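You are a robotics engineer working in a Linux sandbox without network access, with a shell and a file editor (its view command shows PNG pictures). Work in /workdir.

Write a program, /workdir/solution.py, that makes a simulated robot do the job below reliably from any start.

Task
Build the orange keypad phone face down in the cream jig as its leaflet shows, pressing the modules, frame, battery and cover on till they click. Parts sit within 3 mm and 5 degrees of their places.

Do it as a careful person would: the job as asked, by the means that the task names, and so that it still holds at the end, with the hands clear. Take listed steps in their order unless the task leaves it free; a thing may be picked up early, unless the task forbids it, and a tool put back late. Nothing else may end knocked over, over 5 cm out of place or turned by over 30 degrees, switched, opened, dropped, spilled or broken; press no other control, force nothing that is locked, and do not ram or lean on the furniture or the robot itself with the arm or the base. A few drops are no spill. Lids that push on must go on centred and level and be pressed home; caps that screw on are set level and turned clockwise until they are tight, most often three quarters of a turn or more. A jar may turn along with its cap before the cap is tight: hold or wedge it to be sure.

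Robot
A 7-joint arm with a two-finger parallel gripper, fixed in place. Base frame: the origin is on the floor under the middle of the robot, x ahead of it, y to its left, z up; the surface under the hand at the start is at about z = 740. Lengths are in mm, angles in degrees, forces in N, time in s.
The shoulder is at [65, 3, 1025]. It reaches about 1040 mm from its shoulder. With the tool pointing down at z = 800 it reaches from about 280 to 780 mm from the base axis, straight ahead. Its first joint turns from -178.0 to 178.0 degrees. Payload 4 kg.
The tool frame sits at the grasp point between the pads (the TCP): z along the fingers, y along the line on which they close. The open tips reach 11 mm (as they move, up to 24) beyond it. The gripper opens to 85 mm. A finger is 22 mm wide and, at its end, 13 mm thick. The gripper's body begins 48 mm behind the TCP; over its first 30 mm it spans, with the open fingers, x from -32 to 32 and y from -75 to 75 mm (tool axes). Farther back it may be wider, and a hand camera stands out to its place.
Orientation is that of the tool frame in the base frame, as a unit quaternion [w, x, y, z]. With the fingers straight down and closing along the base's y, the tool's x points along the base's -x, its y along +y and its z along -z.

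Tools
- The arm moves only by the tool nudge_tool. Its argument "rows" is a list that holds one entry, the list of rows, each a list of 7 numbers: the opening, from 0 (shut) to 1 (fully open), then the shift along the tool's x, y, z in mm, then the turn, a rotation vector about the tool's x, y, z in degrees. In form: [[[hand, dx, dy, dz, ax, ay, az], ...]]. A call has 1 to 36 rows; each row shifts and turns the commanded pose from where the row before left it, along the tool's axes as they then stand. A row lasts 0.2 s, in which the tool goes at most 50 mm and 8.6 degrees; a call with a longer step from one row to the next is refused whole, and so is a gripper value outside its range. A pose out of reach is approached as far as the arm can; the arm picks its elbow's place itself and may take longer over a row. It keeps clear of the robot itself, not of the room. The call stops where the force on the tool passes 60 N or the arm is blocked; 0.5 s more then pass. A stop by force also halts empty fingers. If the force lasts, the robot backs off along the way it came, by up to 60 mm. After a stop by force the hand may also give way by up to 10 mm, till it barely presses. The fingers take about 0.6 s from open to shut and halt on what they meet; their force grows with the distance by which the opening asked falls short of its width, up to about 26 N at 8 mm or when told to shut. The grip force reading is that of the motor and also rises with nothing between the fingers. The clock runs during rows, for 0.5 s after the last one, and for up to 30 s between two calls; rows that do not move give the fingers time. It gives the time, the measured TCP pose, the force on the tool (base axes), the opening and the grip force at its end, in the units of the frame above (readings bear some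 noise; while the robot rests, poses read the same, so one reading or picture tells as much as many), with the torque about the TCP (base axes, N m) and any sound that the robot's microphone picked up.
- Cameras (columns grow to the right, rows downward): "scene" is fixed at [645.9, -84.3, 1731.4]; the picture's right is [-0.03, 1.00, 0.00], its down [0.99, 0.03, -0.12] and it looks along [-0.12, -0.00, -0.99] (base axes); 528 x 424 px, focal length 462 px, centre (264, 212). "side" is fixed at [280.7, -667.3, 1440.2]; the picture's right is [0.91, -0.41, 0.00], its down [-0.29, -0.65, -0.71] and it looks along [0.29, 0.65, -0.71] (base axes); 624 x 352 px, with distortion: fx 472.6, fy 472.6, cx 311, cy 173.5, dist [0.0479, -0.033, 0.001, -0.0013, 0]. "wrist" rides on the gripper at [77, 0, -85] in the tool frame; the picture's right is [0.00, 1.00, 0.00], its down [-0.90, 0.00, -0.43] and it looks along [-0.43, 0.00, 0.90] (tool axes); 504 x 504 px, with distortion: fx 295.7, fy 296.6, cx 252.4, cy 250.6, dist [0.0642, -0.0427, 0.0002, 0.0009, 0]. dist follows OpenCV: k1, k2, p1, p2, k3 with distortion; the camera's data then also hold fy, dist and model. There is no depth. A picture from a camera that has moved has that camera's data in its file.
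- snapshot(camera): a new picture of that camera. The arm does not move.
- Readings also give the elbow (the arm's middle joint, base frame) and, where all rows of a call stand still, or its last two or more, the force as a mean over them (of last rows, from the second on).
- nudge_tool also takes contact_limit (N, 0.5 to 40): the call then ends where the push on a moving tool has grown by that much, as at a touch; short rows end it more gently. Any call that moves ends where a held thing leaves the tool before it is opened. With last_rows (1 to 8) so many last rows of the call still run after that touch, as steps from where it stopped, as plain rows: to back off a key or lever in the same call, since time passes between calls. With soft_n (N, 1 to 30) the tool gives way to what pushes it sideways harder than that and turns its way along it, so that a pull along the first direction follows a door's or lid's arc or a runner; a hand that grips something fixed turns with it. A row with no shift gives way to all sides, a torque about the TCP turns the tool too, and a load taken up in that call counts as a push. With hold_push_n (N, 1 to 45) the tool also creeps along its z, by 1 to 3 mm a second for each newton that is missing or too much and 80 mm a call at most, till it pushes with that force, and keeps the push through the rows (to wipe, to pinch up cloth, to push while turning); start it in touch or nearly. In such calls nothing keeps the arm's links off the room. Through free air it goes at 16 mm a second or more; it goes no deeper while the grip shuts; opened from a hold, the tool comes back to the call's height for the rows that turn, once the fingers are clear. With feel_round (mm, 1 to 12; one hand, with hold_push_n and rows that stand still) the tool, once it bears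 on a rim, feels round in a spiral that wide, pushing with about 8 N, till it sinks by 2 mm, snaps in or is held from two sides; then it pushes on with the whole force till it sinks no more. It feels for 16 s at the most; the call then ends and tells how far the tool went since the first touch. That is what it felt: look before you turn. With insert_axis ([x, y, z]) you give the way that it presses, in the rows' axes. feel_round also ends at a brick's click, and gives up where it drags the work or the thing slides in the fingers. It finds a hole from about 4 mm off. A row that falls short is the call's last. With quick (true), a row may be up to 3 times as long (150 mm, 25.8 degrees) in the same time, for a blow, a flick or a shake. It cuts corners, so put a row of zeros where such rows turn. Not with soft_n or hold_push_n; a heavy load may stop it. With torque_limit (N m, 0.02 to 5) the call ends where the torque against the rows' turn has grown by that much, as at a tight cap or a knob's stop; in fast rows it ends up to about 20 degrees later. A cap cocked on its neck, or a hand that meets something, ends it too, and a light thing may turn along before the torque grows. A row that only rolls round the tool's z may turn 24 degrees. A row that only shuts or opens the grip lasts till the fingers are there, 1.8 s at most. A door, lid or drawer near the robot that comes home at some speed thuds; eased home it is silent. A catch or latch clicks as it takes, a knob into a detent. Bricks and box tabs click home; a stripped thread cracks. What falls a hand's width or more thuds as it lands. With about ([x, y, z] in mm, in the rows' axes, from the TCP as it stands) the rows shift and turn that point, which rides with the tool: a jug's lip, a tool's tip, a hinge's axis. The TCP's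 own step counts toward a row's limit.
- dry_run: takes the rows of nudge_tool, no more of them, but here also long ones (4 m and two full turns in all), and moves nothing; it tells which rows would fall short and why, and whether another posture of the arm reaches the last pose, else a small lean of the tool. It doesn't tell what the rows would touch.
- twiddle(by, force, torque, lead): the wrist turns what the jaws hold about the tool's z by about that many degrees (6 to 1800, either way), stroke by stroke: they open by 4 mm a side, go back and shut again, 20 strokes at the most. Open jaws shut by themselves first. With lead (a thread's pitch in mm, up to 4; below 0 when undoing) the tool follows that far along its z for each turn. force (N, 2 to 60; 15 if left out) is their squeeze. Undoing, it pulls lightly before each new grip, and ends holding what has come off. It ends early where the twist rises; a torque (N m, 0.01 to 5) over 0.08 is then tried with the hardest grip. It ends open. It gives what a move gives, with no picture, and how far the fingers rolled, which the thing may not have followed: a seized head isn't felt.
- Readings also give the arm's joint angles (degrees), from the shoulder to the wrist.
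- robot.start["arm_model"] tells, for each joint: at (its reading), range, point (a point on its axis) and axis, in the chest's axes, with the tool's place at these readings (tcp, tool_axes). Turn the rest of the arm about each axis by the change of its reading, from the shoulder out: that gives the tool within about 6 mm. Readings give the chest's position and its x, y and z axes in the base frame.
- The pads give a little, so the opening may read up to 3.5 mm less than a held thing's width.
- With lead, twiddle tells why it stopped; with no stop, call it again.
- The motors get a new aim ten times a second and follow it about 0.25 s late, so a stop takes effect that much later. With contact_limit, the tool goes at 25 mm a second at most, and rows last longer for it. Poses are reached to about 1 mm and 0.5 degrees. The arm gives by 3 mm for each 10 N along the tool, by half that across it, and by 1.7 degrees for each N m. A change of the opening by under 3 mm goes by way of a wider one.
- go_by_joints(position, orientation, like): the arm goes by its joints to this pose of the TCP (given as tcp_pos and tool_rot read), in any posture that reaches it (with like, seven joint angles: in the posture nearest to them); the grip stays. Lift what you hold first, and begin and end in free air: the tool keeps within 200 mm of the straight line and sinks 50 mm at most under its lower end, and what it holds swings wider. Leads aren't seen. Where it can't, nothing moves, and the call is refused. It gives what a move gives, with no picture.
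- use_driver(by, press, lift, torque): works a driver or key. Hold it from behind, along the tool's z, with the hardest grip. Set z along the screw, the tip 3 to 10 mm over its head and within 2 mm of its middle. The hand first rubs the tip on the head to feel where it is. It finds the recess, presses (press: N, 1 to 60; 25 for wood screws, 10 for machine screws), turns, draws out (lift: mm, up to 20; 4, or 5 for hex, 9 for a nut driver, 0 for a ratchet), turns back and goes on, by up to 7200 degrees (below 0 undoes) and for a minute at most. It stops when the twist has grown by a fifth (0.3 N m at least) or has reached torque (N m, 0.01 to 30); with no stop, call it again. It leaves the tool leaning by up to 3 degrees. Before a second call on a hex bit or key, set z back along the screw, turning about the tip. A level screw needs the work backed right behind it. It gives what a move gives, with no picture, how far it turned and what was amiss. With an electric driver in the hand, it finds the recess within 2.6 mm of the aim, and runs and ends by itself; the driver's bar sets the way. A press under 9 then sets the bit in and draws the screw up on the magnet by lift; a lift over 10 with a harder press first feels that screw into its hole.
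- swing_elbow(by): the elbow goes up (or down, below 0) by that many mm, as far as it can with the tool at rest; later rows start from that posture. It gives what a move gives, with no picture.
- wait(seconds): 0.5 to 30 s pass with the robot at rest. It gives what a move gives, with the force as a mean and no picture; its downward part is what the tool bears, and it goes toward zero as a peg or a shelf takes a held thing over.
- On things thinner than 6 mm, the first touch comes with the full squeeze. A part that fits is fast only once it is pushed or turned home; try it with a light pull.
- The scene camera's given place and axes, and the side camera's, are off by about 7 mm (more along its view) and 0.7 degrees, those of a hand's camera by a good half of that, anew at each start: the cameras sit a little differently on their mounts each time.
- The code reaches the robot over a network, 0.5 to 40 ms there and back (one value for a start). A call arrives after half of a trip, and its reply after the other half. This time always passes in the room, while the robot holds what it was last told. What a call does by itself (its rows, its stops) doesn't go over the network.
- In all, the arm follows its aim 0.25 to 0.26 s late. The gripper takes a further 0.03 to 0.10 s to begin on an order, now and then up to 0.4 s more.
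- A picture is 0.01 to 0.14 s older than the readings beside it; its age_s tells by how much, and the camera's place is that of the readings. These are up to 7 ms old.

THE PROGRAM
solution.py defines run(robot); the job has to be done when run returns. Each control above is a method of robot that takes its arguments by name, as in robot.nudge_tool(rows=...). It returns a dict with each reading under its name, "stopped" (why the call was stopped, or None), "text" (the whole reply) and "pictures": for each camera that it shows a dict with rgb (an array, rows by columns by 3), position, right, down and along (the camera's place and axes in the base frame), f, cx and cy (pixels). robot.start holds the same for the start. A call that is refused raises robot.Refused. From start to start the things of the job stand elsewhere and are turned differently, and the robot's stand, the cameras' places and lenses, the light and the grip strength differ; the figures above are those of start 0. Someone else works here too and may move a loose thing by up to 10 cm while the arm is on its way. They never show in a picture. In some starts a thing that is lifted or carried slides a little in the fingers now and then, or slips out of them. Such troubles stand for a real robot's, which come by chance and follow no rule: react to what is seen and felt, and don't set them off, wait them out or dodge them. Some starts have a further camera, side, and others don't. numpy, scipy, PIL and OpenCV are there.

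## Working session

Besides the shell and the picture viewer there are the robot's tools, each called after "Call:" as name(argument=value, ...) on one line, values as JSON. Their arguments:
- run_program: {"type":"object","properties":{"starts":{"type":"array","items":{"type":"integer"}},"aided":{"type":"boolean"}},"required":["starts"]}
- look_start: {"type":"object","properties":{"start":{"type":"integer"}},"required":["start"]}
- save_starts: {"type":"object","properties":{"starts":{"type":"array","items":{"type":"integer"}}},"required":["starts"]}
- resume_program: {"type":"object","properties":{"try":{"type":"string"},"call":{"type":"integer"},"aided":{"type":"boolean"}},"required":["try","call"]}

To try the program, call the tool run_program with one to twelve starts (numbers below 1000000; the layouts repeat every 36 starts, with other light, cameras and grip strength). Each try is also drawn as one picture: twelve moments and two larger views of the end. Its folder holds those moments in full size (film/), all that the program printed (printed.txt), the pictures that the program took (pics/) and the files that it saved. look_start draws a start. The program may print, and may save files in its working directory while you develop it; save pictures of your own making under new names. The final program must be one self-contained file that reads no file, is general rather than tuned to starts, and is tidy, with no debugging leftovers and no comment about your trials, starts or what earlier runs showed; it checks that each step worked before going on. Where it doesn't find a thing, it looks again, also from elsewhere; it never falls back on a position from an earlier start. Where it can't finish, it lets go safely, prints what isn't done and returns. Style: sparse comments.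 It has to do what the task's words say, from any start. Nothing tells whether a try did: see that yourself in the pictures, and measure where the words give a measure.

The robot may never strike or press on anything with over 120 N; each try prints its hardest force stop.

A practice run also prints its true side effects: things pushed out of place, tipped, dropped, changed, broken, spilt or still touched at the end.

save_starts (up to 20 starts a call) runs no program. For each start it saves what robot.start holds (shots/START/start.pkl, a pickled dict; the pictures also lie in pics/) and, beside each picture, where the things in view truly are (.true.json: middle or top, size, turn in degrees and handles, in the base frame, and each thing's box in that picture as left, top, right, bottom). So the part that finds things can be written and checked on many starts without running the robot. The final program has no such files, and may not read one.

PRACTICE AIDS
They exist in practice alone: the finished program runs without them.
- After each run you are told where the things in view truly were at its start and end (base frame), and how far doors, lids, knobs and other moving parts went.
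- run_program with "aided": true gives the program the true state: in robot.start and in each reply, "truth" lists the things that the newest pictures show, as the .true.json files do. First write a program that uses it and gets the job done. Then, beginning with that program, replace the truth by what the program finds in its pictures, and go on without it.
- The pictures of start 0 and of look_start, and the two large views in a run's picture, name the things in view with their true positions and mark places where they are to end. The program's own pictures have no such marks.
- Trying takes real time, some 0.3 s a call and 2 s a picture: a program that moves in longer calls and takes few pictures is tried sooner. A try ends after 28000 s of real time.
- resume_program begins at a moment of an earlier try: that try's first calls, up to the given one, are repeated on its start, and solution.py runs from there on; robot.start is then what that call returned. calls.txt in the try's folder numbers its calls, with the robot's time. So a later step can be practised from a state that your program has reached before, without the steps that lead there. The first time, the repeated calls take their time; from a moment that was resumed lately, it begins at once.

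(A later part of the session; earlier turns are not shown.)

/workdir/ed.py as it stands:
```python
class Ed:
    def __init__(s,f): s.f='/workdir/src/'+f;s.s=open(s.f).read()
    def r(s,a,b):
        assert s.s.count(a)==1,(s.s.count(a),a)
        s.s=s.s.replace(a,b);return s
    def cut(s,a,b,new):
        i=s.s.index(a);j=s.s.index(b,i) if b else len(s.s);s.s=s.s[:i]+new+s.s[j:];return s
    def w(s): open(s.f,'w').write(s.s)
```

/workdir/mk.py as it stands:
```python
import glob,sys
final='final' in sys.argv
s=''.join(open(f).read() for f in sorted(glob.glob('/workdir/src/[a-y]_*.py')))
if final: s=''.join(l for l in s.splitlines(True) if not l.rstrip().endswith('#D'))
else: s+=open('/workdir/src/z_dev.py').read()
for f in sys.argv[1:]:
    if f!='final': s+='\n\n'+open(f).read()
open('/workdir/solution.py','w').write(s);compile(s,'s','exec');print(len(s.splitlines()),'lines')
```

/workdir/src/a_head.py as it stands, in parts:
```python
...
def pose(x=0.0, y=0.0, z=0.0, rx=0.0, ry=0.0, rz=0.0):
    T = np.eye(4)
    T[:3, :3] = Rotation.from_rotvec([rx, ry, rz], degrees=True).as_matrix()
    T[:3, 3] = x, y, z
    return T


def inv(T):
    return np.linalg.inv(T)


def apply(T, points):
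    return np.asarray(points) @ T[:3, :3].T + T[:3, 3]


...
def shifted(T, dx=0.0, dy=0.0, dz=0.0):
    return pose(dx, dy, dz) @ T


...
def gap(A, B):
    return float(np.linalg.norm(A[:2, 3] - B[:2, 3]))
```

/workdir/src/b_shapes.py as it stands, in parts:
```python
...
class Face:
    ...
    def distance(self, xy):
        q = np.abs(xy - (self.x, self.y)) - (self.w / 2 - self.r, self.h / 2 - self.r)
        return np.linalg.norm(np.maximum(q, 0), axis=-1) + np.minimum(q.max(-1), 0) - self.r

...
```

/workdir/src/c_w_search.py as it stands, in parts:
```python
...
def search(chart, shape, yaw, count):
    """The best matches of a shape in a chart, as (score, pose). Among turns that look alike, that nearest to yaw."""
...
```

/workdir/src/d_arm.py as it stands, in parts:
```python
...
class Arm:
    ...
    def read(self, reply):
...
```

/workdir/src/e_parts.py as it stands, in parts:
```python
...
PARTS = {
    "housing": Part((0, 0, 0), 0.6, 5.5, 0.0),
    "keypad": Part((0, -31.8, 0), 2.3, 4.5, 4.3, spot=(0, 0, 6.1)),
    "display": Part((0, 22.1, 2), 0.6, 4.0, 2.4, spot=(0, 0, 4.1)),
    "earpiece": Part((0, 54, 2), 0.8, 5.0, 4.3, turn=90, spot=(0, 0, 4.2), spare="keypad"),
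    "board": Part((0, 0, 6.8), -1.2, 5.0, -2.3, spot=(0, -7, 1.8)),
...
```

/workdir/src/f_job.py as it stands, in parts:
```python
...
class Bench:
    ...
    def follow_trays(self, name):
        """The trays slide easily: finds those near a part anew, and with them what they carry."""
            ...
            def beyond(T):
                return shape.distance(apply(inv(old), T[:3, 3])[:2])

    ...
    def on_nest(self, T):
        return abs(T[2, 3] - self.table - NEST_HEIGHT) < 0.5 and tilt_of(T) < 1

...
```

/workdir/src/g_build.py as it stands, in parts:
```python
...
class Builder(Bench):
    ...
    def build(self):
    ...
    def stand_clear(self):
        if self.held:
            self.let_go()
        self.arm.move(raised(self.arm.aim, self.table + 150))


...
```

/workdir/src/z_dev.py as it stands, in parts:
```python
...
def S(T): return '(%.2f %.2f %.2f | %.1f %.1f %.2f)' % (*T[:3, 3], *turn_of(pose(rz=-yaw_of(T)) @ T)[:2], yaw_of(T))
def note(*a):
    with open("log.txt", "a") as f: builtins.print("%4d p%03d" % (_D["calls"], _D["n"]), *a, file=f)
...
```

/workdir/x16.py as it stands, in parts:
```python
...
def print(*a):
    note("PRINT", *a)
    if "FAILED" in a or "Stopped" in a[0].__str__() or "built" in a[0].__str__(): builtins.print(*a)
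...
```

View /workdir/runs/042_start186/film.png

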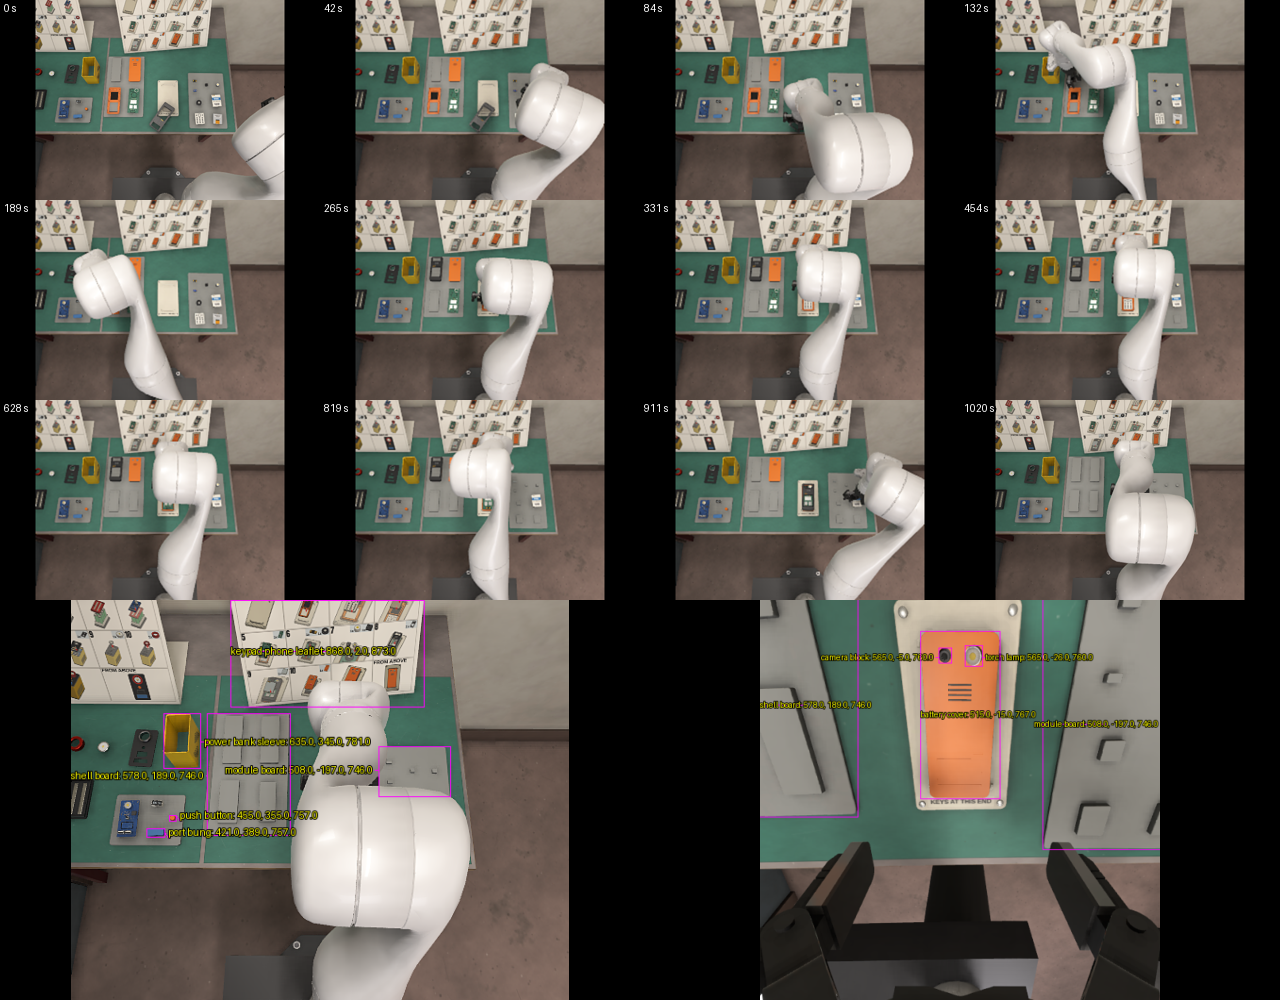

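```bash
cd /workdir; python - <<'EOF'
import pickle,glob
for s in (186,191):
    last={}
    for f in sorted(glob.glob(f'runs/042_start{s}/[0-9]*.pkl')):
        for t in pickle.load(open(f,'rb'))['truth'] or []:
            if t['name'] in('earpiece','buzzer motor','front housing'): last[t['name']]=(f[-7:],t['centre'],t['yaw'],t['tilt'])
    print(s,last)
EOF
python - <<'EOF'
import glob,re,numpy as np
n=0
for f in sorted(glob.glob('/workdir/runs/0[234]*/log.txt')):
    L=open(f).read()
    m=re.search(r"stock (\{.*\})",L)
    if not m: continue
    try: st=eval(m.group(1))
    except: continue
    n+=1
    P={k:np.array(v[1:].split('|')[0].split(),float) for k,v in st.items()}
    seen=set()
    for m in re.finditer(r"located (\w+) (?:True|False) \(([^|]*)\|",L):
        k=m.group(1)
        if k in seen or k not in P: continue
        seen.add(k)
        d=np.linalg.norm(np.array(m.group(2).split(),float)[:2]-P[k][:2])
        if d>8: print(f.split('/')[-2],k,round(d))
print(n)
EOF
grep -c "no longer where" runs/0[234]*/log.txt | grep -v ":0" | head -30
```

```text
186 {'front housing': ('084.pkl', [515.0, -15.0, 753.0], -90.0, 0), 'earpiece': ('070.pkl', [569.0, -15.0, 752.0], -90.0, 0), 'buzzer motor': ('084.pkl', [462.0, -14.0, 759.0], -90.0, 0)}
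191 {'front housing': ('084.pkl', [565.0, -65.0, 753.0], -90.0, 0), 'earpiece': ('084.pkl', [619.0, -66.0, 752.0], -90.0, 0), 'buzzer motor': ('084.pkl', [512.0, -65.0, 759.0], -91.0, 0)}
028_start64 camera 11
030_start34 board 26
033_start7 cover 11
041_start20 board 26
041_start7 board 24
141
runs/021_start26/log.txt:2
runs/022_start37/log.txt:2
runs/022_start46/log.txt:2
runs/022_start52/log.txt:2
runs/022_start53/log.txt:1
runs/028_start4/log.txt:4
runs/030_start2/log.txt:6
runs/030_start34/log.txt:7
runs/037_start110/log.txt:2
runs/037_start115/log.txt:3
runs/038_start157/log.txt:3
runs/038_start159/log.txt:1
runs/041_start6/log.txt:1
```

```bash
cd /workdir; python - <<'EOF'
import pickle,glob,numpy as np
for d in sorted(glob.glob('runs/042_*')):
    firsts={};out=[]
    for f in sorted(glob.glob(d+'/[0-9]*.pkl'))[:14]:
        for t in pickle.load(open(f,'rb'))['truth'] or []:
            if 'centre' not in t: continue
            c=np.array(t['centre'],float)
            if t['name'] in firsts and np.linalg.norm(firsts[t['name']]-c)>4: out.append((f[-7:-4],t['name'],firsts[t['name']].tolist(),c.tolist()))
            firsts[t['name']]=c
    print(d,out)
EOF
for s in 181 182 183 184 185 186 187 188 189 190 191 192; do grep -o "'frame': '([^)]*)" runs/042_start$s/log.txt | head -1; done; cat runs/042_start182/log.txt | head -70 | cut -c1-200 | tail -42
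```

```text
runs/042_start181 []
runs/042_start182 []
runs/042_start183 [('014', 'middle frame', [672.0, 121.0, 752.0], [690.0, 327.0, 755.0])]
runs/042_start184 [('014', 'middle frame', [692.0, 61.0, 759.0], [659.0, 68.0, 755.0])]
runs/042_start185 [('014', 'middle frame', [653.0, 90.0, 755.0], [699.0, 259.0, 755.0])]
runs/042_start186 [('014', 'middle frame', [421.0, 13.0, 754.0], [659.0, 234.0, 755.0])]
runs/042_start187 [('014', 'middle frame', [776.0, 252.0, 754.0], [765.0, 208.0, 755.0])]
runs/042_start188 [('014', 'middle frame', [524.0, 117.0, 755.0], [543.0, 131.0, 754.0])]
runs/042_start189 [('014', 'middle frame', [704.0, 79.0, 751.0], [677.0, 315.0, 755.0])]
runs/042_start190 [('014', 'middle frame', [707.0, 92.0, 754.0], [716.0, 328.0, 756.0])]
runs/042_start191 [('014', 'middle frame', [633.0, -31.0, 754.0], [670.0, 161.0, 755.0])]
runs/042_start192 [('014', 'middle frame', [532.0, -1.0, 757.0], [652.0, 238.0, 756.0])]
'frame': '(694.38 292.32 753.46 | -1.1 -1.2 -84.40)
'frame': '(759.13 264.99 751.24 | -10.0 0.4 -1.36)
'frame': '(671.77 119.00 746.73 | -1.2 11.4 68.70)
'frame': '(692.60 59.88 753.41 | -2.8 0.1 50.06)
'frame': '(653.29 89.61 749.13 | -1.1 6.3 61.77)
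'frame': '(422.84 12.60 748.33 | -6.8 -2.0 55.28)
'frame': '(776.57 252.28 748.26 | 0.5 -10.0 -79.41)
'frame': '(524.18 118.31 748.57 | -5.3 -7.7 103.84)
'frame': '(705.56 80.61 741.17 | 1.1 -5.1 28.75)
'frame': '(706.52 91.85 747.31 | -2.3 9.3 -30.44)
'frame': '(633.53 -32.61 746.63 | 1.3 -8.4 -113.37)
'frame': '(533.46 -1.12 746.51 | 9.8 1.3 129.89)
  60 p015   stereo (759.37 269.46 749.29 | 8.4 1.1 177.61) 0.62 (759.09 270.48 752.00 | 0.0 0.0 178.13) 0.45
  60 p015   measured frame 1 (759.37 269.46 749.29 | 8.4 1.1 177.61) 0.62 0.72 0 False
  60 p015   located frame False (759.72 269.45 750.45 | -9.5 -0.4 -1.99)
  63 p016   before (-0.53 0.26 0.00 | 0.0 -0.0 -0.05) 0.91
  67 p016   sound False [-0.2  0.   0.5] 783.0
  70 p016   shut 7.7 [0.06 0.02 0.16] [ 0.24  0.37 -0.13]
  73 p016   weigh [ 0.12  0.12 -0.14]
  78 p016   down (-0.23 0.88 0.32 | 0.0 0.1 0.21) 7.7
  89 p018   stereo (753.04 232.69 748.79 | -3.1 -1.0 -91.30) 0.89 (753.53 234.12 745.00 | 0.0 0.0 -92.40) 0.69
  89 p018   measured frame 0 (753.04 232.69 748.79 | -3.1 -1.0 -91.30) 0.89 0.6 0 False
  89 p018   stereo (753.96 234.63 744.29 | 4.6 -4.1 89.18) 0.62 (751.64 234.35 745.00 | 0.0 0.0 87.33) 0.52
  89 p018   measured frame 1 (753.96 234.63 744.29 | 4.6 -4.1 89.18) 0.62 0.57 0 False
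  89 p018   located frame False (753.04 232.69 748.79 | -3.1 -1.0 -91.30)
  96 p020   stereo (665.07 34.20 740.00 | 0.0 0.0 -90.20) 0.91 (665.07 34.20 740.00 | 0.0 0.0 -90.20) 0.91
  96 p020   measured jig 0 (665.07 34.20 740.00 | 0.0 0.0 -90.20) 0.91 0.86 0 False
  96 p020   located jig False (665.07 34.20 740.00 | 0.0 0.0 -90.20)
  98 p021   label 0.25 -0.0
 101 p021   touch 0.1
 103 p021 == housing
 109 p023   stereo (590.82 238.60 752.53 | 0.1 -0.6 -91.60) 0.93 (590.76 238.63 752.10 | 0.0 0.0 -91.58) 0.95
 109 p023   measured housing 0 (590.76 238.63 752.10 | 0.0 0.0 -91.58) 0.95 0.69 0 False
 109 p023   located housing False (590.76 238.63 752.10 | 0.0 0.0 -91.58)
 109 p023   grip (0, 0.0, 0.0, 0.6, 56.0, 0.0, 0.0) True cost 0.5 bite 3.8
 112 p024   before (-0.26 -0.46 0.00 | 0.0 0.0 -0.01) 0.98
 115 p024   shut 55.8 [-0.09 -0.13  0.16] [-0.23  0.27 -0.03]
 120 p025   hold (-0.20 0.14 0.00 | -0.0 -0.0 -0.01) 0.84 55.8
 120 p025   hold free (0.04 0.20 0.41 | 0.1 -0.0 -0.03) 0.84
 147 p025   hover (0.14 -0.22 5.50 | 0.2 -0.1 0.08)
 149 p025   push3 (-0.24 -0.06 -0.10 | 0.1 0.1 -0.03) [1.63 1.48 2.89]
 150 p025   push6 (-0.24 -0.06 -0.10 | 0.1 0.1 -0.03) [0.6  1.72 5.32] 0
 158 p026   inspect (0.18 -0.03 0.00 | 0.0 0.0 -0.10) 0.88 0.64
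 158 p026   base housing (0.18 -0.03 0.00 | 0.0 0.0 -0.10) 0.88
 158 p026 == keypad
 164 p028   stereo (611.13 -90.09 752.64 | 0.4 0.2 -81.46) 0.97 (610.98 -90.22 752.10 | 0.0 0.0 -81.50) 0.97
 164 p028   measured keypad 0 (610.98 -90.22 752.10 | 0.0 0.0 -81.50) 0.97 0.8 1.0 False
 164 p028   located keypad False (610.98 -90.22 752.10 | 0.0 0.0 -81.50)
 164 p028   grip (0, 0.0, 0.0, 2.3, 40.0, 0.0, 0.0) True cost 0.0 bite 3.6
 167 p029   before (-0.39 -0.10 0.00 | 0.0 0.0 0.04) 0.96
 173 p029   shut 40.2 [ 0.22 -0.1  -0.01] [-0.26 -0.28 -0.19]
 178 p030   hold (-0.21 0.12 0.00 | -0.0 -0.0 -0.25) 0.94 40.2
 178 p030   hold free (0.00 -0.30 -0.43 | -0.0 0.0 0.01) 0.97
 189 p030   hover (0.24 -0.37 3.80 | -0.0 -0.1 -0.17)
```

```bash
cd /workdir; rm -rf src_bak11; cp -r src src_bak11; python - <<'EOF'
from ed import Ed
(Ed('f_job.py')
 .r('''            yield last
''','''            yield last
            self.follow_trays(name)
            if gap(self.where[name], last) > 5:
                last = self.where[name]
                yield last
''')
 .r('''                self.where.update({other: new @ inv(old) @ T for other, T in self.where.items()
                                   if other != name and self.on_nest(T) and beyond(T) < 0})
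                self.nests.update({other: new @ inv(old) @ T for other, T in self.nests.items() if beyond(T) < 0})
''','''                for poses in (self.where, self.nests):
                    poses.update({other: new @ inv(old) @ T for other, T in poses.items()
                                  if beyond(T) < 0 and self.on_nest(T)})
''').w())
(Ed('g_build.py')
 .r('''                    self.follow_trays(name)
''','''                    self.follow_trays(name)
                    self.where[name] = T
''').w())
EOF
sed -n '/def follow_trays/,/def correct_height/p' src/f_job.py; grep -n "self.table +=" -B3 -A2 src/g_build.py
```

```text
    def follow_trays(self, name):
        """The trays slide easily: finds those near a part anew, and with them what they carry."""
        for shape, old in list(self.trays.items()):
            def beyond(T):
                return shape.distance(apply(inv(old), T[:3, 3])[:2])

            if beyond(self.where[name]) > SHAPES[name].h / 2 + 20:
                continue
            view = self.look(shape, old, height=300, ahead=0.35)
            seeds = [old] + [T for _, T in sightings(view, shape, self.table, LEVEL, yaw_of(old), old[:3, 3], 1)]
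            fits = [fit([view], shape, T) for T in seeds]
            new, agree = max(fits, key=lambda item: item[1] - 0.003 * gap(item[0], old))
            note("  tray moved", S(inv(old) @ new), round(agree, 2))  #D
            if agree > 0.5:
                for poses in (self.where, self.nests):
                    poses.update({other: new @ inv(old) @ T for other, T in poses.items()
                                  if beyond(T) < 0 and self.on_nest(T)})
                self.trays[shape] = new

    def on_nest(self, T):
        return abs(T[2, 3] - self.table - NEST_HEIGHT) < 0.5 and tilt_of(T) < 1

    def correct_height(self, dz):
389-        note("  touch", round(dz, 2))  #D
390-        arm.withdraw(10)
391-        self.correct_height(dz)
392:        self.table += dz
393-        self.phone = self.where["jig"] @ pose(z=JIG_HEIGHT)
394-
```

```bash
cd /workdir; cat > x17.py <<'EOF'
class Ghost(Builder):
    def fit_part(self, name):
        rng = self.rng
        if name in self.plan:
            shape, old = min(self.trays.items(), key=lambda it: gap(it[1], self.where[name]))
            a = np.radians(rng.uniform(170, 190) if shape.h > 300 else rng.uniform(170, 280))
            d = rng.uniform(40, 100)
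            new = shifted(old, d * np.cos(a), d * np.sin(a)) @ pose(rz=rng.uniform(-10, 10))
            M = new @ inv(old)
            for poses in (self.where, self.nests):
                poses.update({o: M @ T for o, T in poses.items() if shape.distance(apply(inv(old), T[:3, 3])[:2]) < 0 and o != "jig"})
            self.trays[shape] = new
            note("  GHOST", name, S(inv(old) @ new))
        return super().fit_part(name)
def run(robot):
    b = Ghost(robot)
    b.rng = np.random.default_rng(int(robot.start['pictures']['wrist']['rgb'].sum()))
    b.plan = set(b.rng.choice(list(PARTS), 8, replace=False))
    try:
        b.build(); print("built")
    except (Mishap, Unfinished, robot.Refused) as why:
        print(f"Stopped: {why}")
    b.stand_clear()
EOF
python mk.py x17.py
```

```text
1674 lines
```

Call:
run_program(starts=[193,194,195,196,197,198,199,200], aided=true)

```text
start 193: the program ran to its end; ended at 1122 s after 668 calls; force stops 0; side effects: none; picture: runs/043_start193/film.png
truly, at the start (base frame, mm): front housing middle [571.0, 243.0, 757.0], turned -92.0 degrees; rubber keypad middle [551.0, -105.0, 755.0], turned -75.0 degrees; display module middle [568.0, -183.0, 754.0], turned -82.0 degrees; earpiece middle [680.0, -62.0, 754.0], turned -73.0 degrees; main board middle [568.0, 153.0, 754.0], turned -94.0 degrees; round loudspeaker middle [624.0, -89.0, 755.0], turned -78.0 degrees; camera block middle [721.0, -109.0, 756.0], turned -72.0 degrees; torch lamp middle [732.0, -160.0, 756.0], turned -78.0 degrees; buzzer motor middle [728.0, -51.0, 755.0], turned -83.0 degrees; middle frame middle [766.0, 225.0, 757.0], turned 76.0 degrees; block battery middle [651.0, -165.0, 757.0], turned -74.0 degrees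; battery cover middle [727.0, 147.0, 754.0], turned -92.0 degrees; port bung middle [521.0, 439.0, 757.0], turned -87.0 degrees; push button middle [555.0, 405.0, 757.0], turned -90.0 degrees; fittings board middle [555.0, 465.0, 746.0], turned -90.0 degrees; circuit board middle [555.0, 507.0, 758.0], turned -88.0 degrees
truly, at the end (base frame, mm): front housing middle [572.0, 242.0, 757.0], turned -91.0 degrees; rubber keypad middle [551.0, -105.0, 755.0], turned -75.0 degrees; display module middle [568.0, -183.0, 754.0], turned -82.0 degrees; earpiece middle [680.0, -62.0, 754.0], turned -73.0 degrees; main board middle [568.0, 153.0, 754.0], turned -94.0 degrees; round loudspeaker middle [624.0, -89.0, 755.0], turned -78.0 degrees; camera block middle [721.0, -109.0, 756.0], turned -72.0 degrees; torch lamp middle [732.0, -160.0, 756.0], turned -78.0 degrees; buzzer motor middle [728.0, -51.0, 755.0], turned -83.0 degrees; middle frame middle [734.0, 239.0, 755.0], turned -93.0 degrees; block battery middle [651.0, -165.0, 757.0], turned -74.0 degrees; battery cover middle [727.0, 147.0, 754.0], turned -92.0 degrees; shell board middle [649.0, 195.0, 746.0], turned -92.0 degrees; push button middle [555.0, 405.0, 757.0], turned -90.0 degrees; port bung middle [521.0, 439.0, 757.0], turned -87.0 degrees; charge display middle [589.0, 443.0, 757.0], turned -94.0 degrees
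Stopped: the housing could not be fitted

start 194: the program ran to its end; ended at 1449 s after 911 calls; force stops 0; side effects: none; picture: runs/043_start194/film.png
truly, at the start (base frame, mm): front housing middle [537.0, 120.0, 757.0], turned -91.0 degrees; rubber keypad middle [496.0, -277.0, 755.0], turned -88.0 degrees; display module middle [495.0, -357.0, 754.0], turned -95.0 degrees; earpiece middle [631.0, -264.0, 754.0], turned -86.0 degrees; main board middle [535.0, 30.0, 754.0], turned -93.0 degrees; round loudspeaker middle [571.0, -278.0, 755.0], turned -91.0 degrees; camera block middle [660.0, -319.0, 756.0], turned -85.0 degrees; torch lamp middle [660.0, -371.0, 756.0], turned -91.0 degrees; buzzer motor middle [681.0, -264.0, 755.0], turned -96.0 degrees; middle frame middle [469.0, -104.0, 753.0], turned -159.0 degrees; block battery middle [580.0, -358.0, 757.0], turned -87.0 degrees; battery cover middle [695.0, 26.0, 754.0], turned -91.0 degrees; module board middle [590.0, -318.0, 746.0], turned -91.0 degrees
truly, at the end (base frame, mm): front housing middle [565.0, -115.0, 753.0], turned -90.0 degrees; rubber keypad middle [534.0, -116.0, 751.0], turned -90.0 degrees; display module middle [588.0, -115.0, 752.0], turned -90.0 degrees; earpiece middle [620.0, -115.0, 752.0], turned -90.0 degrees; main board middle [565.0, -116.0, 756.0], turned -90.0 degrees; round loudspeaker middle [592.0, -116.0, 759.0], turned -91.0 degrees; camera block middle [615.0, -105.0, 760.0], turned -90.0 degrees; torch lamp middle [616.0, -126.0, 760.0], turned -90.0 degrees; buzzer motor middle [512.0, -116.0, 759.0], turned -89.0 degrees; middle frame middle [565.0, -115.0, 760.0], turned -90.0 degrees; block battery middle [547.0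, -116.0, 763.0], turned -90.0 degrees; battery cover middle [565.0, -115.0, 767.0], turned -90.0 degrees; shell board middle [616.0, 73.0, 746.0], turned -91.0 degrees; module board middle [590.0, -318.0, 746.0], turned -91.0 degrees; push button middle [505.0, 255.0, 757.0], turned -90.0 degrees; power bank sleeve middle [685.0, 245.0, 781.0], turned -87.0 degrees
the arm stopped: stopped in row 22: the held thing left the tool; the commanded pose is now the measured one
built

start 195: the program ran to its end; ended at 1373 s after 840 calls; force stops 0; side effects: none; picture: runs/043_start195/film.png
truly, at the start (base frame, mm): front housing middle [576.0, 240.0, 757.0], turned -92.0 degrees; rubber keypad middle [595.0, -124.0, 755.0], turned -79.0 degrees; display module middle [606.0, -203.0, 754.0], turned -86.0 degrees; earpiece middle [726.0, -90.0, 754.0], turned -77.0 degrees; main board middle [572.0, 150.0, 754.0], turned -94.0 degrees; round loudspeaker middle [669.0, -114.0, 755.0], turned -82.0 degrees; camera block middle [764.0, -141.0, 756.0], turned -76.0 degrees; torch lamp middle [771.0, -192.0, 756.0], turned -82.0 degrees; buzzer motor middle [776.0, -83.0, 755.0], turned -87.0 degrees; middle frame middle [732.0, 284.0, 753.0], turned 91.0 degrees; block battery middle [690.0, -191.0, 757.0], turned -78.0 degrees; battery cover middle [732.0, 143.0, 754.0], turned -92.0 degrees; module board middle [694.0, -150.0, 746.0], turned -82.0 degrees
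truly, at the end (base frame, mm): front housing middle [615.0, 35.0, 753.0], turned -90.0 degrees; rubber keypad middle [583.0, 34.0, 751.0], turned -90.0 degrees; display module middle [637.0, 35.0, 752.0], turned -90.0 degrees; main board middle [614.0, 35.0, 756.0], turned -90.0 degrees; round loudspeaker middle [641.0, 35.0, 759.0], turned -92.0 degrees; camera block middle [664.0, 46.0, 760.0], turned -90.0 degrees; torch lamp middle [664.0, 25.0, 760.0], turned -89.0 degrees; middle frame middle [615.0, 35.0, 760.0], turned -90.0 degrees; block battery middle [597.0, 35.0, 763.0], turned -90.0 degrees; battery cover middle [615.0, 35.0, 767.0], turned -90.0 degrees; shell board middle [654.0, 192.0, 746.0], turned -92.0 degrees; module board middle [695.0, -150.0, 746.0], turned -82.0 degrees; push button middle [555.0, 405.0, 757.0], turned -90.0 degrees; keypad phone leaflet middle [967.0, -8.0, 873.0], turned -89.0 degrees; power bank sleeve middle [735.0, 395.0, 781.0], turned -87.0 degrees; port bung middle [521.0, 439.0, 757.0], turned -87.0 degrees
the arm stopped: stopped in row 7: the force on the tool changed by as much as was asked; the commanded pose now lies on the row's line, as far along as the tool got
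the grip on the lamp missed
built

start 196: the program ran to its end; ended at 1075 s after 660 calls; force stops 0; side effects: none; picture: runs/043_start196/film.png
truly, at the start (base frame, mm): front housing middle [610.0, 183.0, 757.0], turned -90.0 degrees; rubber keypad middle [559.0, -170.0, 755.0], turned -86.0 degrees; display module middle [560.0, -250.0, 754.0], turned -93.0 degrees; earpiece middle [693.0, -153.0, 754.0], turned -84.0 degrees; main board middle [609.0, 93.0, 754.0], turned -92.0 degrees; round loudspeaker middle [634.0, -169.0, 755.0], turned -89.0 degrees; camera block middle [724.0, -207.0, 756.0], turned -83.0 degrees; torch lamp middle [725.0, -259.0, 756.0], turned -89.0 degrees; buzzer motor middle [743.0, -152.0, 755.0], turned -94.0 degrees; middle frame middle [791.0, 182.0, 759.0], turned -55.0 degrees; block battery middle [645.0, -249.0, 757.0], turned -85.0 degrees; battery cover middle [769.0, 91.0, 754.0], turned -90.0 degrees; port bung middle [571.0, 339.0, 757.0], turned -87.0 degrees; push button middle [605.0, 305.0, 757.0], turned -90.0 degrees; fittings board middle [605.0, 365.0, 746.0], turned -90.0 degrees; charge display middle [639.0, 343.0, 757.0], turned -94.0 degrees
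truly, at the end (base frame, mm): front housing middle [609.0, 182.0, 757.0], turned -90.0 degrees; rubber keypad middle [559.0, -170.0, 755.0], turned -86.0 degrees; display module middle [560.0, -250.0, 754.0], turned -93.0 degrees; earpiece middle [693.0, -153.0, 754.0], turned -84.0 degrees; main board middle [609.0, 93.0, 754.0], turned -92.0 degrees; round loudspeaker middle [634.0, -169.0, 755.0], turned -89.0 degrees; camera block middle [724.0, -207.0, 756.0], turned -83.0 degrees; torch lamp middle [725.0, -259.0, 756.0], turned -89.0 degrees; buzzer motor middle [743.0, -152.0, 755.0], turned -94.0 degrees; middle frame middle [772.0, 182.0, 755.0], turned -91.0 degrees; block battery middle [645.0, -249.0, 757.0], turned -85.0 degrees; battery cover middle [769.0, 91.0, 754.0], turned -90.0 degrees; push button middle [605.0, 305.0, 757.0], turned -90.0 degrees; shell board middle [689.0, 137.0, 746.0], turned -90.0 degrees; port bung middle [571.0, 339.0, 757.0], turned -87.0 degrees; charge display middle [639.0, 343.0, 757.0], turned -94.0 degrees
the arm stopped: stopped in row 7: the held thing left the tool; the commanded pose is now the measured one
Stopped: the housing could not be fitted

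start 197: the program ran to its end; ended at 1380 s after 891 calls; force stops 0; side effects: none; picture: runs/043_start197/film.png
truly, at the start (base frame, mm): front housing middle [565.0, 155.0, 757.0], turned -90.0 degrees; rubber keypad middle [538.0, -161.0, 755.0], turned -92.0 degrees; display module middle [531.0, -241.0, 754.0], turned -99.0 degrees; earpiece middle [674.0, -158.0, 754.0], turned -90.0 degrees; main board middle [565.0, 65.0, 754.0], turned -92.0 degrees; round loudspeaker middle [613.0, -167.0, 755.0], turned -95.0 degrees; camera block middle [699.0, -215.0, 756.0], turned -89.0 degrees; torch lamp middle [695.0, -267.0, 756.0], turned -95.0 degrees; buzzer motor middle [723.0, -162.0, 755.0], turned -100.0 degrees; middle frame middle [607.0, -6.0, 754.0], turned 70.0 degrees; block battery middle [616.0, -248.0, 757.0], turned -91.0 degrees; battery cover middle [725.0, 65.0, 754.0], turned -90.0 degrees; shell board middle [645.0, 110.0, 746.0], turned -90.0 degrees; push button middle [555.0, 305.0, 757.0], turned -90.0 degrees; port bung middle [521.0, 339.0, 757.0], turned -87.0 degrees; charge display middle [589.0, 343.0, 757.0], turned -94.0 degrees
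truly, at the end (base frame, mm): front housing middle [615.0, -66.0, 753.0], turned -90.0 degrees; rubber keypad middle [584.0, -66.0, 751.0], turned -90.0 degrees; display module middle [637.0, -66.0, 752.0], turned -90.0 degrees; earpiece middle [669.0, -66.0, 752.0], turned -90.0 degrees; main board middle [615.0, -65.0, 756.0], turned -90.0 degrees; round loudspeaker middle [642.0, -66.0, 759.0], turned -91.0 degrees; camera block middle [665.0, -55.0, 760.0], turned -90.0 degrees; torch lamp middle [665.0, -76.0, 760.0], turned -91.0 degrees; buzzer motor middle [562.0, -65.0, 759.0], turned -93.0 degrees; middle frame middle [615.0, -66.0, 760.0], turned -90.0 degrees; block battery middle [597.0, -65.0, 763.0], turned -90.0 degrees; battery cover middle [615.0, -66.0, 767.0], turned -91.0 degrees; module board middle [629.0, -209.0, 746.0], turned -95.0 degrees; shell board middle [645.0, 110.0, 746.0], turned -90.0 degrees; push button middle [555.0, 305.0, 757.0], turned -90.0 degrees; power bank sleeve middle [735.0, 295.0, 781.0], turned -87.0 degrees
the buzzer is no longer where it was
the lamp is no longer where it was
built

start 198: the program ran to its end; ended at 1291 s after 794 calls; force stops 0; side effects: none; picture: runs/043_start198/film.png
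truly, at the start (base frame, mm): front housing middle [647.0, 281.0, 757.0], turned -97.0 degrees; rubber keypad middle [596.0, -66.0, 755.0], turned -92.0 degrees; display module middle [589.0, -145.0, 754.0], turned -99.0 degrees; earpiece middle [732.0, -62.0, 754.0], turned -90.0 degrees; main board middle [636.0, 192.0, 754.0], turned -99.0 degrees; round loudspeaker middle [671.0, -72.0, 755.0], turned -95.0 degrees; camera block middle [757.0, -120.0, 756.0], turned -89.0 degrees; torch lamp middle [753.0, -171.0, 756.0], turned -95.0 degrees; buzzer motor middle [782.0, -67.0, 755.0], turned -100.0 degrees; middle frame middle [629.0, 114.0, 758.0], turned 17.0 degrees; block battery middle [674.0, -153.0, 757.0], turned -91.0 degrees; battery cover middle [795.0, 172.0, 754.0], turned -97.0 degrees; module board middle [688.0, -114.0, 746.0], turned -95.0 degrees
truly, at the end (base frame, mm): front housing middle [665.0, 34.0, 753.0], turned -90.0 degrees; rubber keypad middle [633.0, 34.0, 751.0], turned -90.0 degrees; display module middle [687.0, 34.0, 752.0], turned -90.0 degrees; earpiece middle [719.0, 34.0, 752.0], turned -90.0 degrees; main board middle [665.0, 34.0, 756.0], turned -90.0 degrees; round loudspeaker middle [692.0, 34.0, 759.0], turned -90.0 degrees; camera block middle [715.0, 45.0, 760.0], turned -90.0 degrees; torch lamp middle [715.0, 24.0, 760.0], turned -90.0 degrees; buzzer motor middle [612.0, 34.0, 759.0], turned -90.0 degrees; middle frame middle [665.0, 34.0, 760.0], turned -90.0 degrees; block battery middle [647.0, 34.0, 763.0], turned -90.0 degrees; battery cover middle [665.0, 34.0, 767.0], turned -90.0 degrees; module board middle [688.0, -114.0, 746.0], turned -95.0 degrees; shell board middle [721.0, 226.0, 746.0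], turned -97.0 degrees; push button middle [605.0, 405.0, 757.0], turned -90.0 degrees; keypad phone leaflet middle [1030.0, 12.0, 873.0], turned -86.0 degrees
the grip on the lamp missed
built

start 199: the program ran to its end; ended at 1487 s after 928 calls; force stops 0; side effects: none; picture: runs/043_start199/film.png
truly, at the start (base frame, mm): front housing middle [580.0, 234.0, 757.0], turned -102.0 degrees; rubber keypad middle [593.0, -159.0, 755.0], turned -85.0 degrees; display module middle [595.0, -239.0, 754.0], turned -92.0 degrees; earpiece middle [728.0, -140.0, 754.0], turned -83.0 degrees; main board middle [562.0, 146.0, 754.0], turned -104.0 degrees; round loudspeaker middle [668.0, -157.0, 755.0], turned -88.0 degrees; camera block middle [759.0, -195.0, 756.0], turned -82.0 degrees; torch lamp middle [761.0, -247.0, 756.0], turned -88.0 degrees; buzzer motor middle [778.0, -139.0, 755.0], turned -93.0 degrees; middle frame middle [773.0, 213.0, 759.0], turned -175.0 degrees; block battery middle [680.0, -237.0, 757.0], turned -84.0 degrees; battery cover middle [719.0, 113.0, 754.0], turned -102.0 degrees; module board middle [689.0, -196.0, 746.0], turned -88.0 degrees
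truly, at the end (base frame, mm): front housing middle [615.0, -15.0, 753.0], turned -90.0 degrees; rubber keypad middle [583.0, -16.0, 751.0], turned -90.0 degrees; display module middle [637.0, -15.0, 752.0], turned -90.0 degrees; main board middle [614.0, -16.0, 756.0], turned -90.0 degrees; round loudspeaker middle [641.0, -16.0, 759.0], turned -91.0 degrees; camera block middle [664.0, -5.0, 760.0], turned -90.0 degrees; torch lamp middle [664.0, -26.0, 760.0], turned -90.0 degrees; buzzer motor middle [561.0, -16.0, 759.0], turned -90.0 degrees; middle frame middle [615.0, -15.0, 760.0], turned -90.0 degrees; block battery middle [597.0, -16.0, 763.0], turned -90.0 degrees; battery cover middle [615.0, -15.0, 767.0], turned -90.0 degrees; shell board middle [650.0, 174.0, 746.0], turned -102.0 degrees; module board middle [689.0, -196.0, 746.0], turned -88.0 degrees; power bank sleeve middle [735.0, 345.0, 781.0], turned -87.0 degrees; keypad phone leaflet middle [987.0, -70.0, 873.0], turned -86.0 degrees; port bung middle [521.0, 389.0, 757.0], turned -87.0 degrees
the board has slid in the fingers
the board has slid in the fingers
the buzzer is no longer where it was
built

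start 200: the program ran to its end; ended at 1364 s after 873 calls; force stops 0; side effects: none; picture: runs/043_start200/film.png
truly, at the start (base frame, mm): front housing middle [515.0, 155.0, 757.0], turned -90.0 degrees; rubber keypad middle [488.0, -206.0, 755.0], turned -94.0 degrees; display module middle [478.0, -285.0, 754.0], turned -101.0 degrees; earpiece middle [624.0, -207.0, 754.0], turned -92.0 degrees; main board middle [515.0, 65.0, 754.0], turned -92.0 degrees; round loudspeaker middle [562.0, -215.0, 755.0], turned -97.0 degrees; camera block middle [647.0, -265.0, 756.0], turned -91.0 degrees; torch lamp middle [641.0, -317.0, 756.0], turned -97.0 degrees; buzzer motor middle [673.0, -213.0, 755.0], turned -102.0 degrees; middle frame middle [497.0, -27.0, 756.0], turned -136.0 degrees; block battery middle [563.0, -295.0, 757.0], turned -93.0 degrees; battery cover middle [675.0, 65.0, 754.0], turned -90.0 degrees; module board middle [577.0, -257.0, 746.0], turned -97.0 degrees
truly, at the end (base frame, mm): front housing middle [565.0, -65.0, 753.0], turned -90.0 degrees; rubber keypad middle [533.0, -66.0, 751.0], turned -90.0 degrees; display module middle [587.0, -65.0, 752.0], turned -90.0 degrees; earpiece middle [619.0, -65.0, 752.0], turned -90.0 degrees; main board middle [565.0, -65.0, 756.0], turned -90.0 degrees; round loudspeaker middle [591.0, -66.0, 759.0], turned -91.0 degrees; camera block middle [615.0, -55.0, 760.0], turned -89.0 degrees; torch lamp middle [615.0, -76.0, 760.0], turned -91.0 degrees; buzzer motor middle [512.0, -65.0, 759.0], turned -89.0 degrees; middle frame middle [565.0, -65.0, 760.0], turned -90.0 degrees; block battery middle [547.0, -66.0, 763.0], turned -90.0 degrees; battery cover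 middle [565.0, -65.0, 767.0], turned -91.0 degrees; shell board middle [595.0, 110.0, 746.0], turned -90.0 degrees; module board middle [577.0, -257.0, 746.0], turned -97.0 degrees; keypad phone leaflet middle [910.0, -27.0, 873.0], turned -77.0 degrees; push button middle [505.0, 305.0, 757.0], turned -90.0 degrees
the grip on the lamp missed
the arm stopped: stopped in row 15: the held thing left the tool; the commanded pose is now the measured one
the grip on the battery missed
built
```

```bash
cd /workdir; for s in 193 196; do echo == $s; grep -v "stereo\|sound" runs/043_start$s/log.txt | sed -n '/== housing/,$p' | head -48 | cut -c1-170; done
```

```text
== 193
 110 p021 == housing
 110 p021   GHOST housing (-9.78 -89.22 0.00 | 0.0 0.0 -0.77)
 116 p023   measured housing 0 (571.03 243.13 752.20 | 0.0 0.0 -92.04) 0.98 0.84 0 False
 116 p023   located housing False (571.03 243.13 752.20 | 0.0 0.0 -92.04)
 120 p024   tray moved (9.29 89.83 0.00 | 0.0 0.0 1.09) 0.81
 120 p024   grip (0, 0.0, -20.0, 0.6, 56.0, 0.0, 0.0) False cost 5.2 bite 3.8
 123 p025   before (0.38 -0.06 0.00 | 0.0 0.0 0.02) 0.98
 145 p025   shut 56.0 [0.02 0.15 0.03] [-0.11  0.06  0.17]
 148 p025   weigh [-0.01 -0.01 -0.32]
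 152 p025   down (-0.53 -0.14 0.10 | 0.0 0.3 -0.22) 56.0
 163 p027   measured housing 0 (571.10 241.71 752.20 | 0.0 0.0 -90.90) 0.97 0.84 0 False
 163 p027   located housing False (571.10 241.71 752.20 | 0.0 0.0 -90.90)
 163 p027   grip (0, 0.0, -20.0, 0.6, 56.0, 0.0, 0.0) False cost 5.0 bite 3.8
 166 p028   before (0.05 -0.17 0.00 | 0.0 0.0 0.07) 0.98
 170 p028   shut 56.0 [0.09 0.12 0.01] [-0.13 -0.19 -0.03]
 173 p028   weigh [-0.05  0.01 -0.15]
 177 p028   down (-0.16 0.59 0.00 | 0.0 -0.2 0.12) 56.0
 188 p030   measured housing 0 (571.35 241.29 752.20 | 0.0 0.0 -90.90) 0.97 0.84 0 False
 188 p030   located housing False (571.35 241.29 752.20 | 0.0 0.0 -90.90)
 188 p030   grip (0, 0.0, -20.0, 0.6, 56.0, 0.0, 0.0) False cost 5.0 bite 3.8
 191 p031   before (0.30 0.07 0.00 | 0.0 0.0 0.05) 0.96
 195 p031   shut 55.6 [-0.18 -0.05  0.04] [-0.39 -0.24  0.07]
 198 p031   weigh [ 0.03  0.06 -0.03]
 202 p031   down (-0.18 0.55 -0.00 | -0.0 0.1 0.12) 55.6
 213 p033   measured housing 0 (571.73 241.37 752.20 | 0.0 0.0 -90.99) 0.98 0.84 0 False
 213 p033   located housing False (571.73 241.37 752.20 | 0.0 0.0 -90.99)
 213 p033   grip (0, 0.0, -20.0, 0.6, 56.0, 0.0, 0.0) False cost 5.0 bite 3.8
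 216 p034   before (0.23 0.12 0.00 | 0.0 0.0 0.04) 0.98
 223 p034   shut 55.9 [0.06 0.09 0.32] [-0.08  0.2   0.17]
 226 p034   weigh [-0.12  0.   -0.14]
 230 p034   down (0.24 0.20 -0.16 | 0.1 0.2 0.24) 55.9
 241 p036   measured housing 0 (571.81 241.14 752.20 | 0.0 0.0 -90.75) 0.98 0.83 0 False
 241 p036   located housing False (571.81 241.14 752.20 | 0.0 0.0 -90.75)
 241 p036   grip (0, 0.0, -20.0, 0.6, 56.0, 0.0, 0.0) False cost 5.0 bite 3.8
 244 p037   before (0.26 -0.01 0.00 | 0.0 0.0 0.02) 0.97
 250 p037   shut 56.3 [ 0.14 -0.01  0.04] [-0.1   0.18 -0.53]
 253 p037   weigh [-0.09  0.07 -0.17]
 257 p037   down (0.60 -0.02 0.00 | -0.0 0.3 0.24) 56.3
 268 p039   measured housing 0 (571.07 240.58 752.20 | 0.0 0.0 -91.02) 0.97 0.84 0 False
 268 p039   located housing False (571.07 240.58 752.20 | 0.0 0.0 -91.02)
 268 p039   grip (0, 0.0, -20.0, 0.6, 56.0, 0.0, 0.0) False cost 5.0 bite 3.8
 271 p040   before (0.32 0.20 0.00 | 0.0 0.0 0.04) 0.99
 277 p040   shut 56.0 [-0.03 -0.2   0.19] [-0.36  0.18 -0.13]
 280 p040   weigh [ 0.03 -0.04 -0.07]
 284 p040   down (0.05 0.03 0.00 | 0.0 -0.2 0.12) 56.0
 295 p042   measured housing 0 (570.82 241.41 752.20 | 0.0 0.0 -91.23) 0.93 0.84 0 False
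 295 p042   located housing False (570.82 241.41 752.20 | 0.0 0.0 -91.23)
 295 p042   grip (0, 0.0, -20.0, 0.6, 56.0, 0.0, 0.0) False cost 5.0 bite 3.8
== 196
  79 p018 == housing
  79 p018   GHOST housing (-14.30 -94.97 0.00 | 0.0 0.0 4.49)
  86 p020   measured housing 0 (609.51 182.73 752.10 | 0.0 0.0 -90.18) 0.9 0.7 0 False
  86 p020   located housing False (609.51 182.73 752.10 | 0.0 0.0 -90.18)
  89 p021   tray moved (22.56 94.19 0.00 | 0.0 0.0 -4.01) 0.71
  89 p021   grip (0, 0.0, -20.0, 0.6, 56.0, 0.0, 0.0) False cost 5.3 bite 3.8
  92 p022   before (0.75 0.04 0.00 | 0.0 0.0 0.12) 0.99
 100 p022   shut 55.8 [-0.27 -0.03  1.04] [-0.03 -0.58 -0.43]
 103 p022   weigh [ 0.06 -0.04 -0.19]
 107 p022   down (-0.40 -0.24 0.30 | -0.0 -0.2 -0.14) 55.8
 118 p024   measured housing 0 (608.44 182.81 752.10 | 0.0 0.0 -89.46) 0.91 0.71 0 False
 118 p024   located housing False (608.44 182.81 752.10 | 0.0 0.0 -89.46)
 118 p024   grip (0, 0.0, -20.0, 0.6, 56.0, 0.0, 0.0) False cost 5.2 bite 3.8
 121 p025   before (0.21 0.16 0.00 | 0.0 0.0 0.04) 0.99
 127 p025   shut 56.0 [ 0.08 -0.17  0.  ] [-0.21 -0.19  0.27]
 130 p025   weigh [ 0.09 -0.03 -0.12]
 134 p025   down (1.09 -0.36 0.20 | -0.0 0.2 -0.03) 56.0
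 145 p027   measured housing 0 (609.27 181.51 752.10 | 0.0 0.0 -89.39) 0.98 0.71 0 False
 145 p027   located housing False (609.27 181.51 752.10 | 0.0 0.0 -89.39)
 145 p027   grip (0, 0.0, -20.0, 0.6, 56.0, 0.0, 0.0) False cost 5.0 bite 3.8
 148 p028   before (0.41 0.06 0.00 | 0.0 0.0 0.06) 0.99
 153 p028   shut 56.0 [ 0.01 -0.03  0.02] [ 0.3  -0.01 -0.23]
 156 p028   weigh [-0.11  0.08 -0.14]
 160 p028   down (0.64 0.84 -0.10 | -0.0 0.2 -0.14) 56.0
 171 p030   measured housing 0 (610.55 181.61 752.10 | 0.0 0.0 -89.63) 0.96 0.71 0 False
 171 p030   located housing False (610.55 181.61 752.10 | 0.0 0.0 -89.63)
 171 p030   grip (0, 0.0, -20.0, 0.6, 56.0, 0.0, 0.0) False cost 5.0 bite 3.8
 174 p031   before (0.30 0.25 0.00 | 0.0 0.0 0.05) 0.98
 193 p031   shut 56.1 [-0.06  0.1   0.12] [ 0.12  0.13 -0.13]
 196 p031   weigh [-0.09 -0.02 -0.17]
 200 p031   down (0.33 -1.09 -0.40 | -0.0 0.0 0.09) 56.1
 211 p033   measured housing 0 (608.50 182.08 752.10 | 0.0 0.0 -89.24) 0.97 0.71 0 False
 211 p033   located housing False (608.50 182.08 752.10 | 0.0 0.0 -89.24)
 211 p033   grip (0, 0.0, -20.0, 0.6, 56.0, 0.0, 0.0) False cost 5.1 bite 3.8
 214 p034   before (0.20 -0.07 0.00 | 0.0 0.0 0.04) 1.0
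 225 p034   shut 56.2 [0.27 0.09 0.29] [-0.06 -0.59  0.27]
 228 p034   weigh [-0.02  0.09 -0.32]
 232 p034   down (-0.41 -0.90 -0.20 | 0.0 -0.5 0.09) 56.2
 243 p036   measured housing 0 (608.58 183.49 752.10 | 0.0 0.0 -89.88) 0.92 0.73 0 False
 243 p036   located housing False (608.58 183.49 752.10 | 0.0 0.0 -89.88)
 243 p036   grip (0, 0.0, -20.0, 0.6, 56.0, 0.0, 0.0) False cost 5.4 bite 3.8
 246 p037   before (0.34 0.17 0.00 | 0.0 0.0 0.04) 0.98
 250 p037   shut 56.0 [-0.04 -0.01  0.29] [-0.26 -0.12 -0.03]
 253 p037   weigh [ 0.06  0.18 -0.18]
 257 p037   down (-0.94 1.00 0.10 | 0.0 -0.1 -0.14) 56.0
 268 p039   measured housing 0 (610.27 183.39 752.10 | 0.0 0.0 -89.66) 0.97 0.71 0 False
 268 p039   located housing False (610.27 183.39 752.10 | 0.0 0.0 -89.66)
 268 p039   grip (0, 0.0, -20.0, 0.6, 56.0, 0.0, 0.0) False cost 5.3 bite 3.8
```

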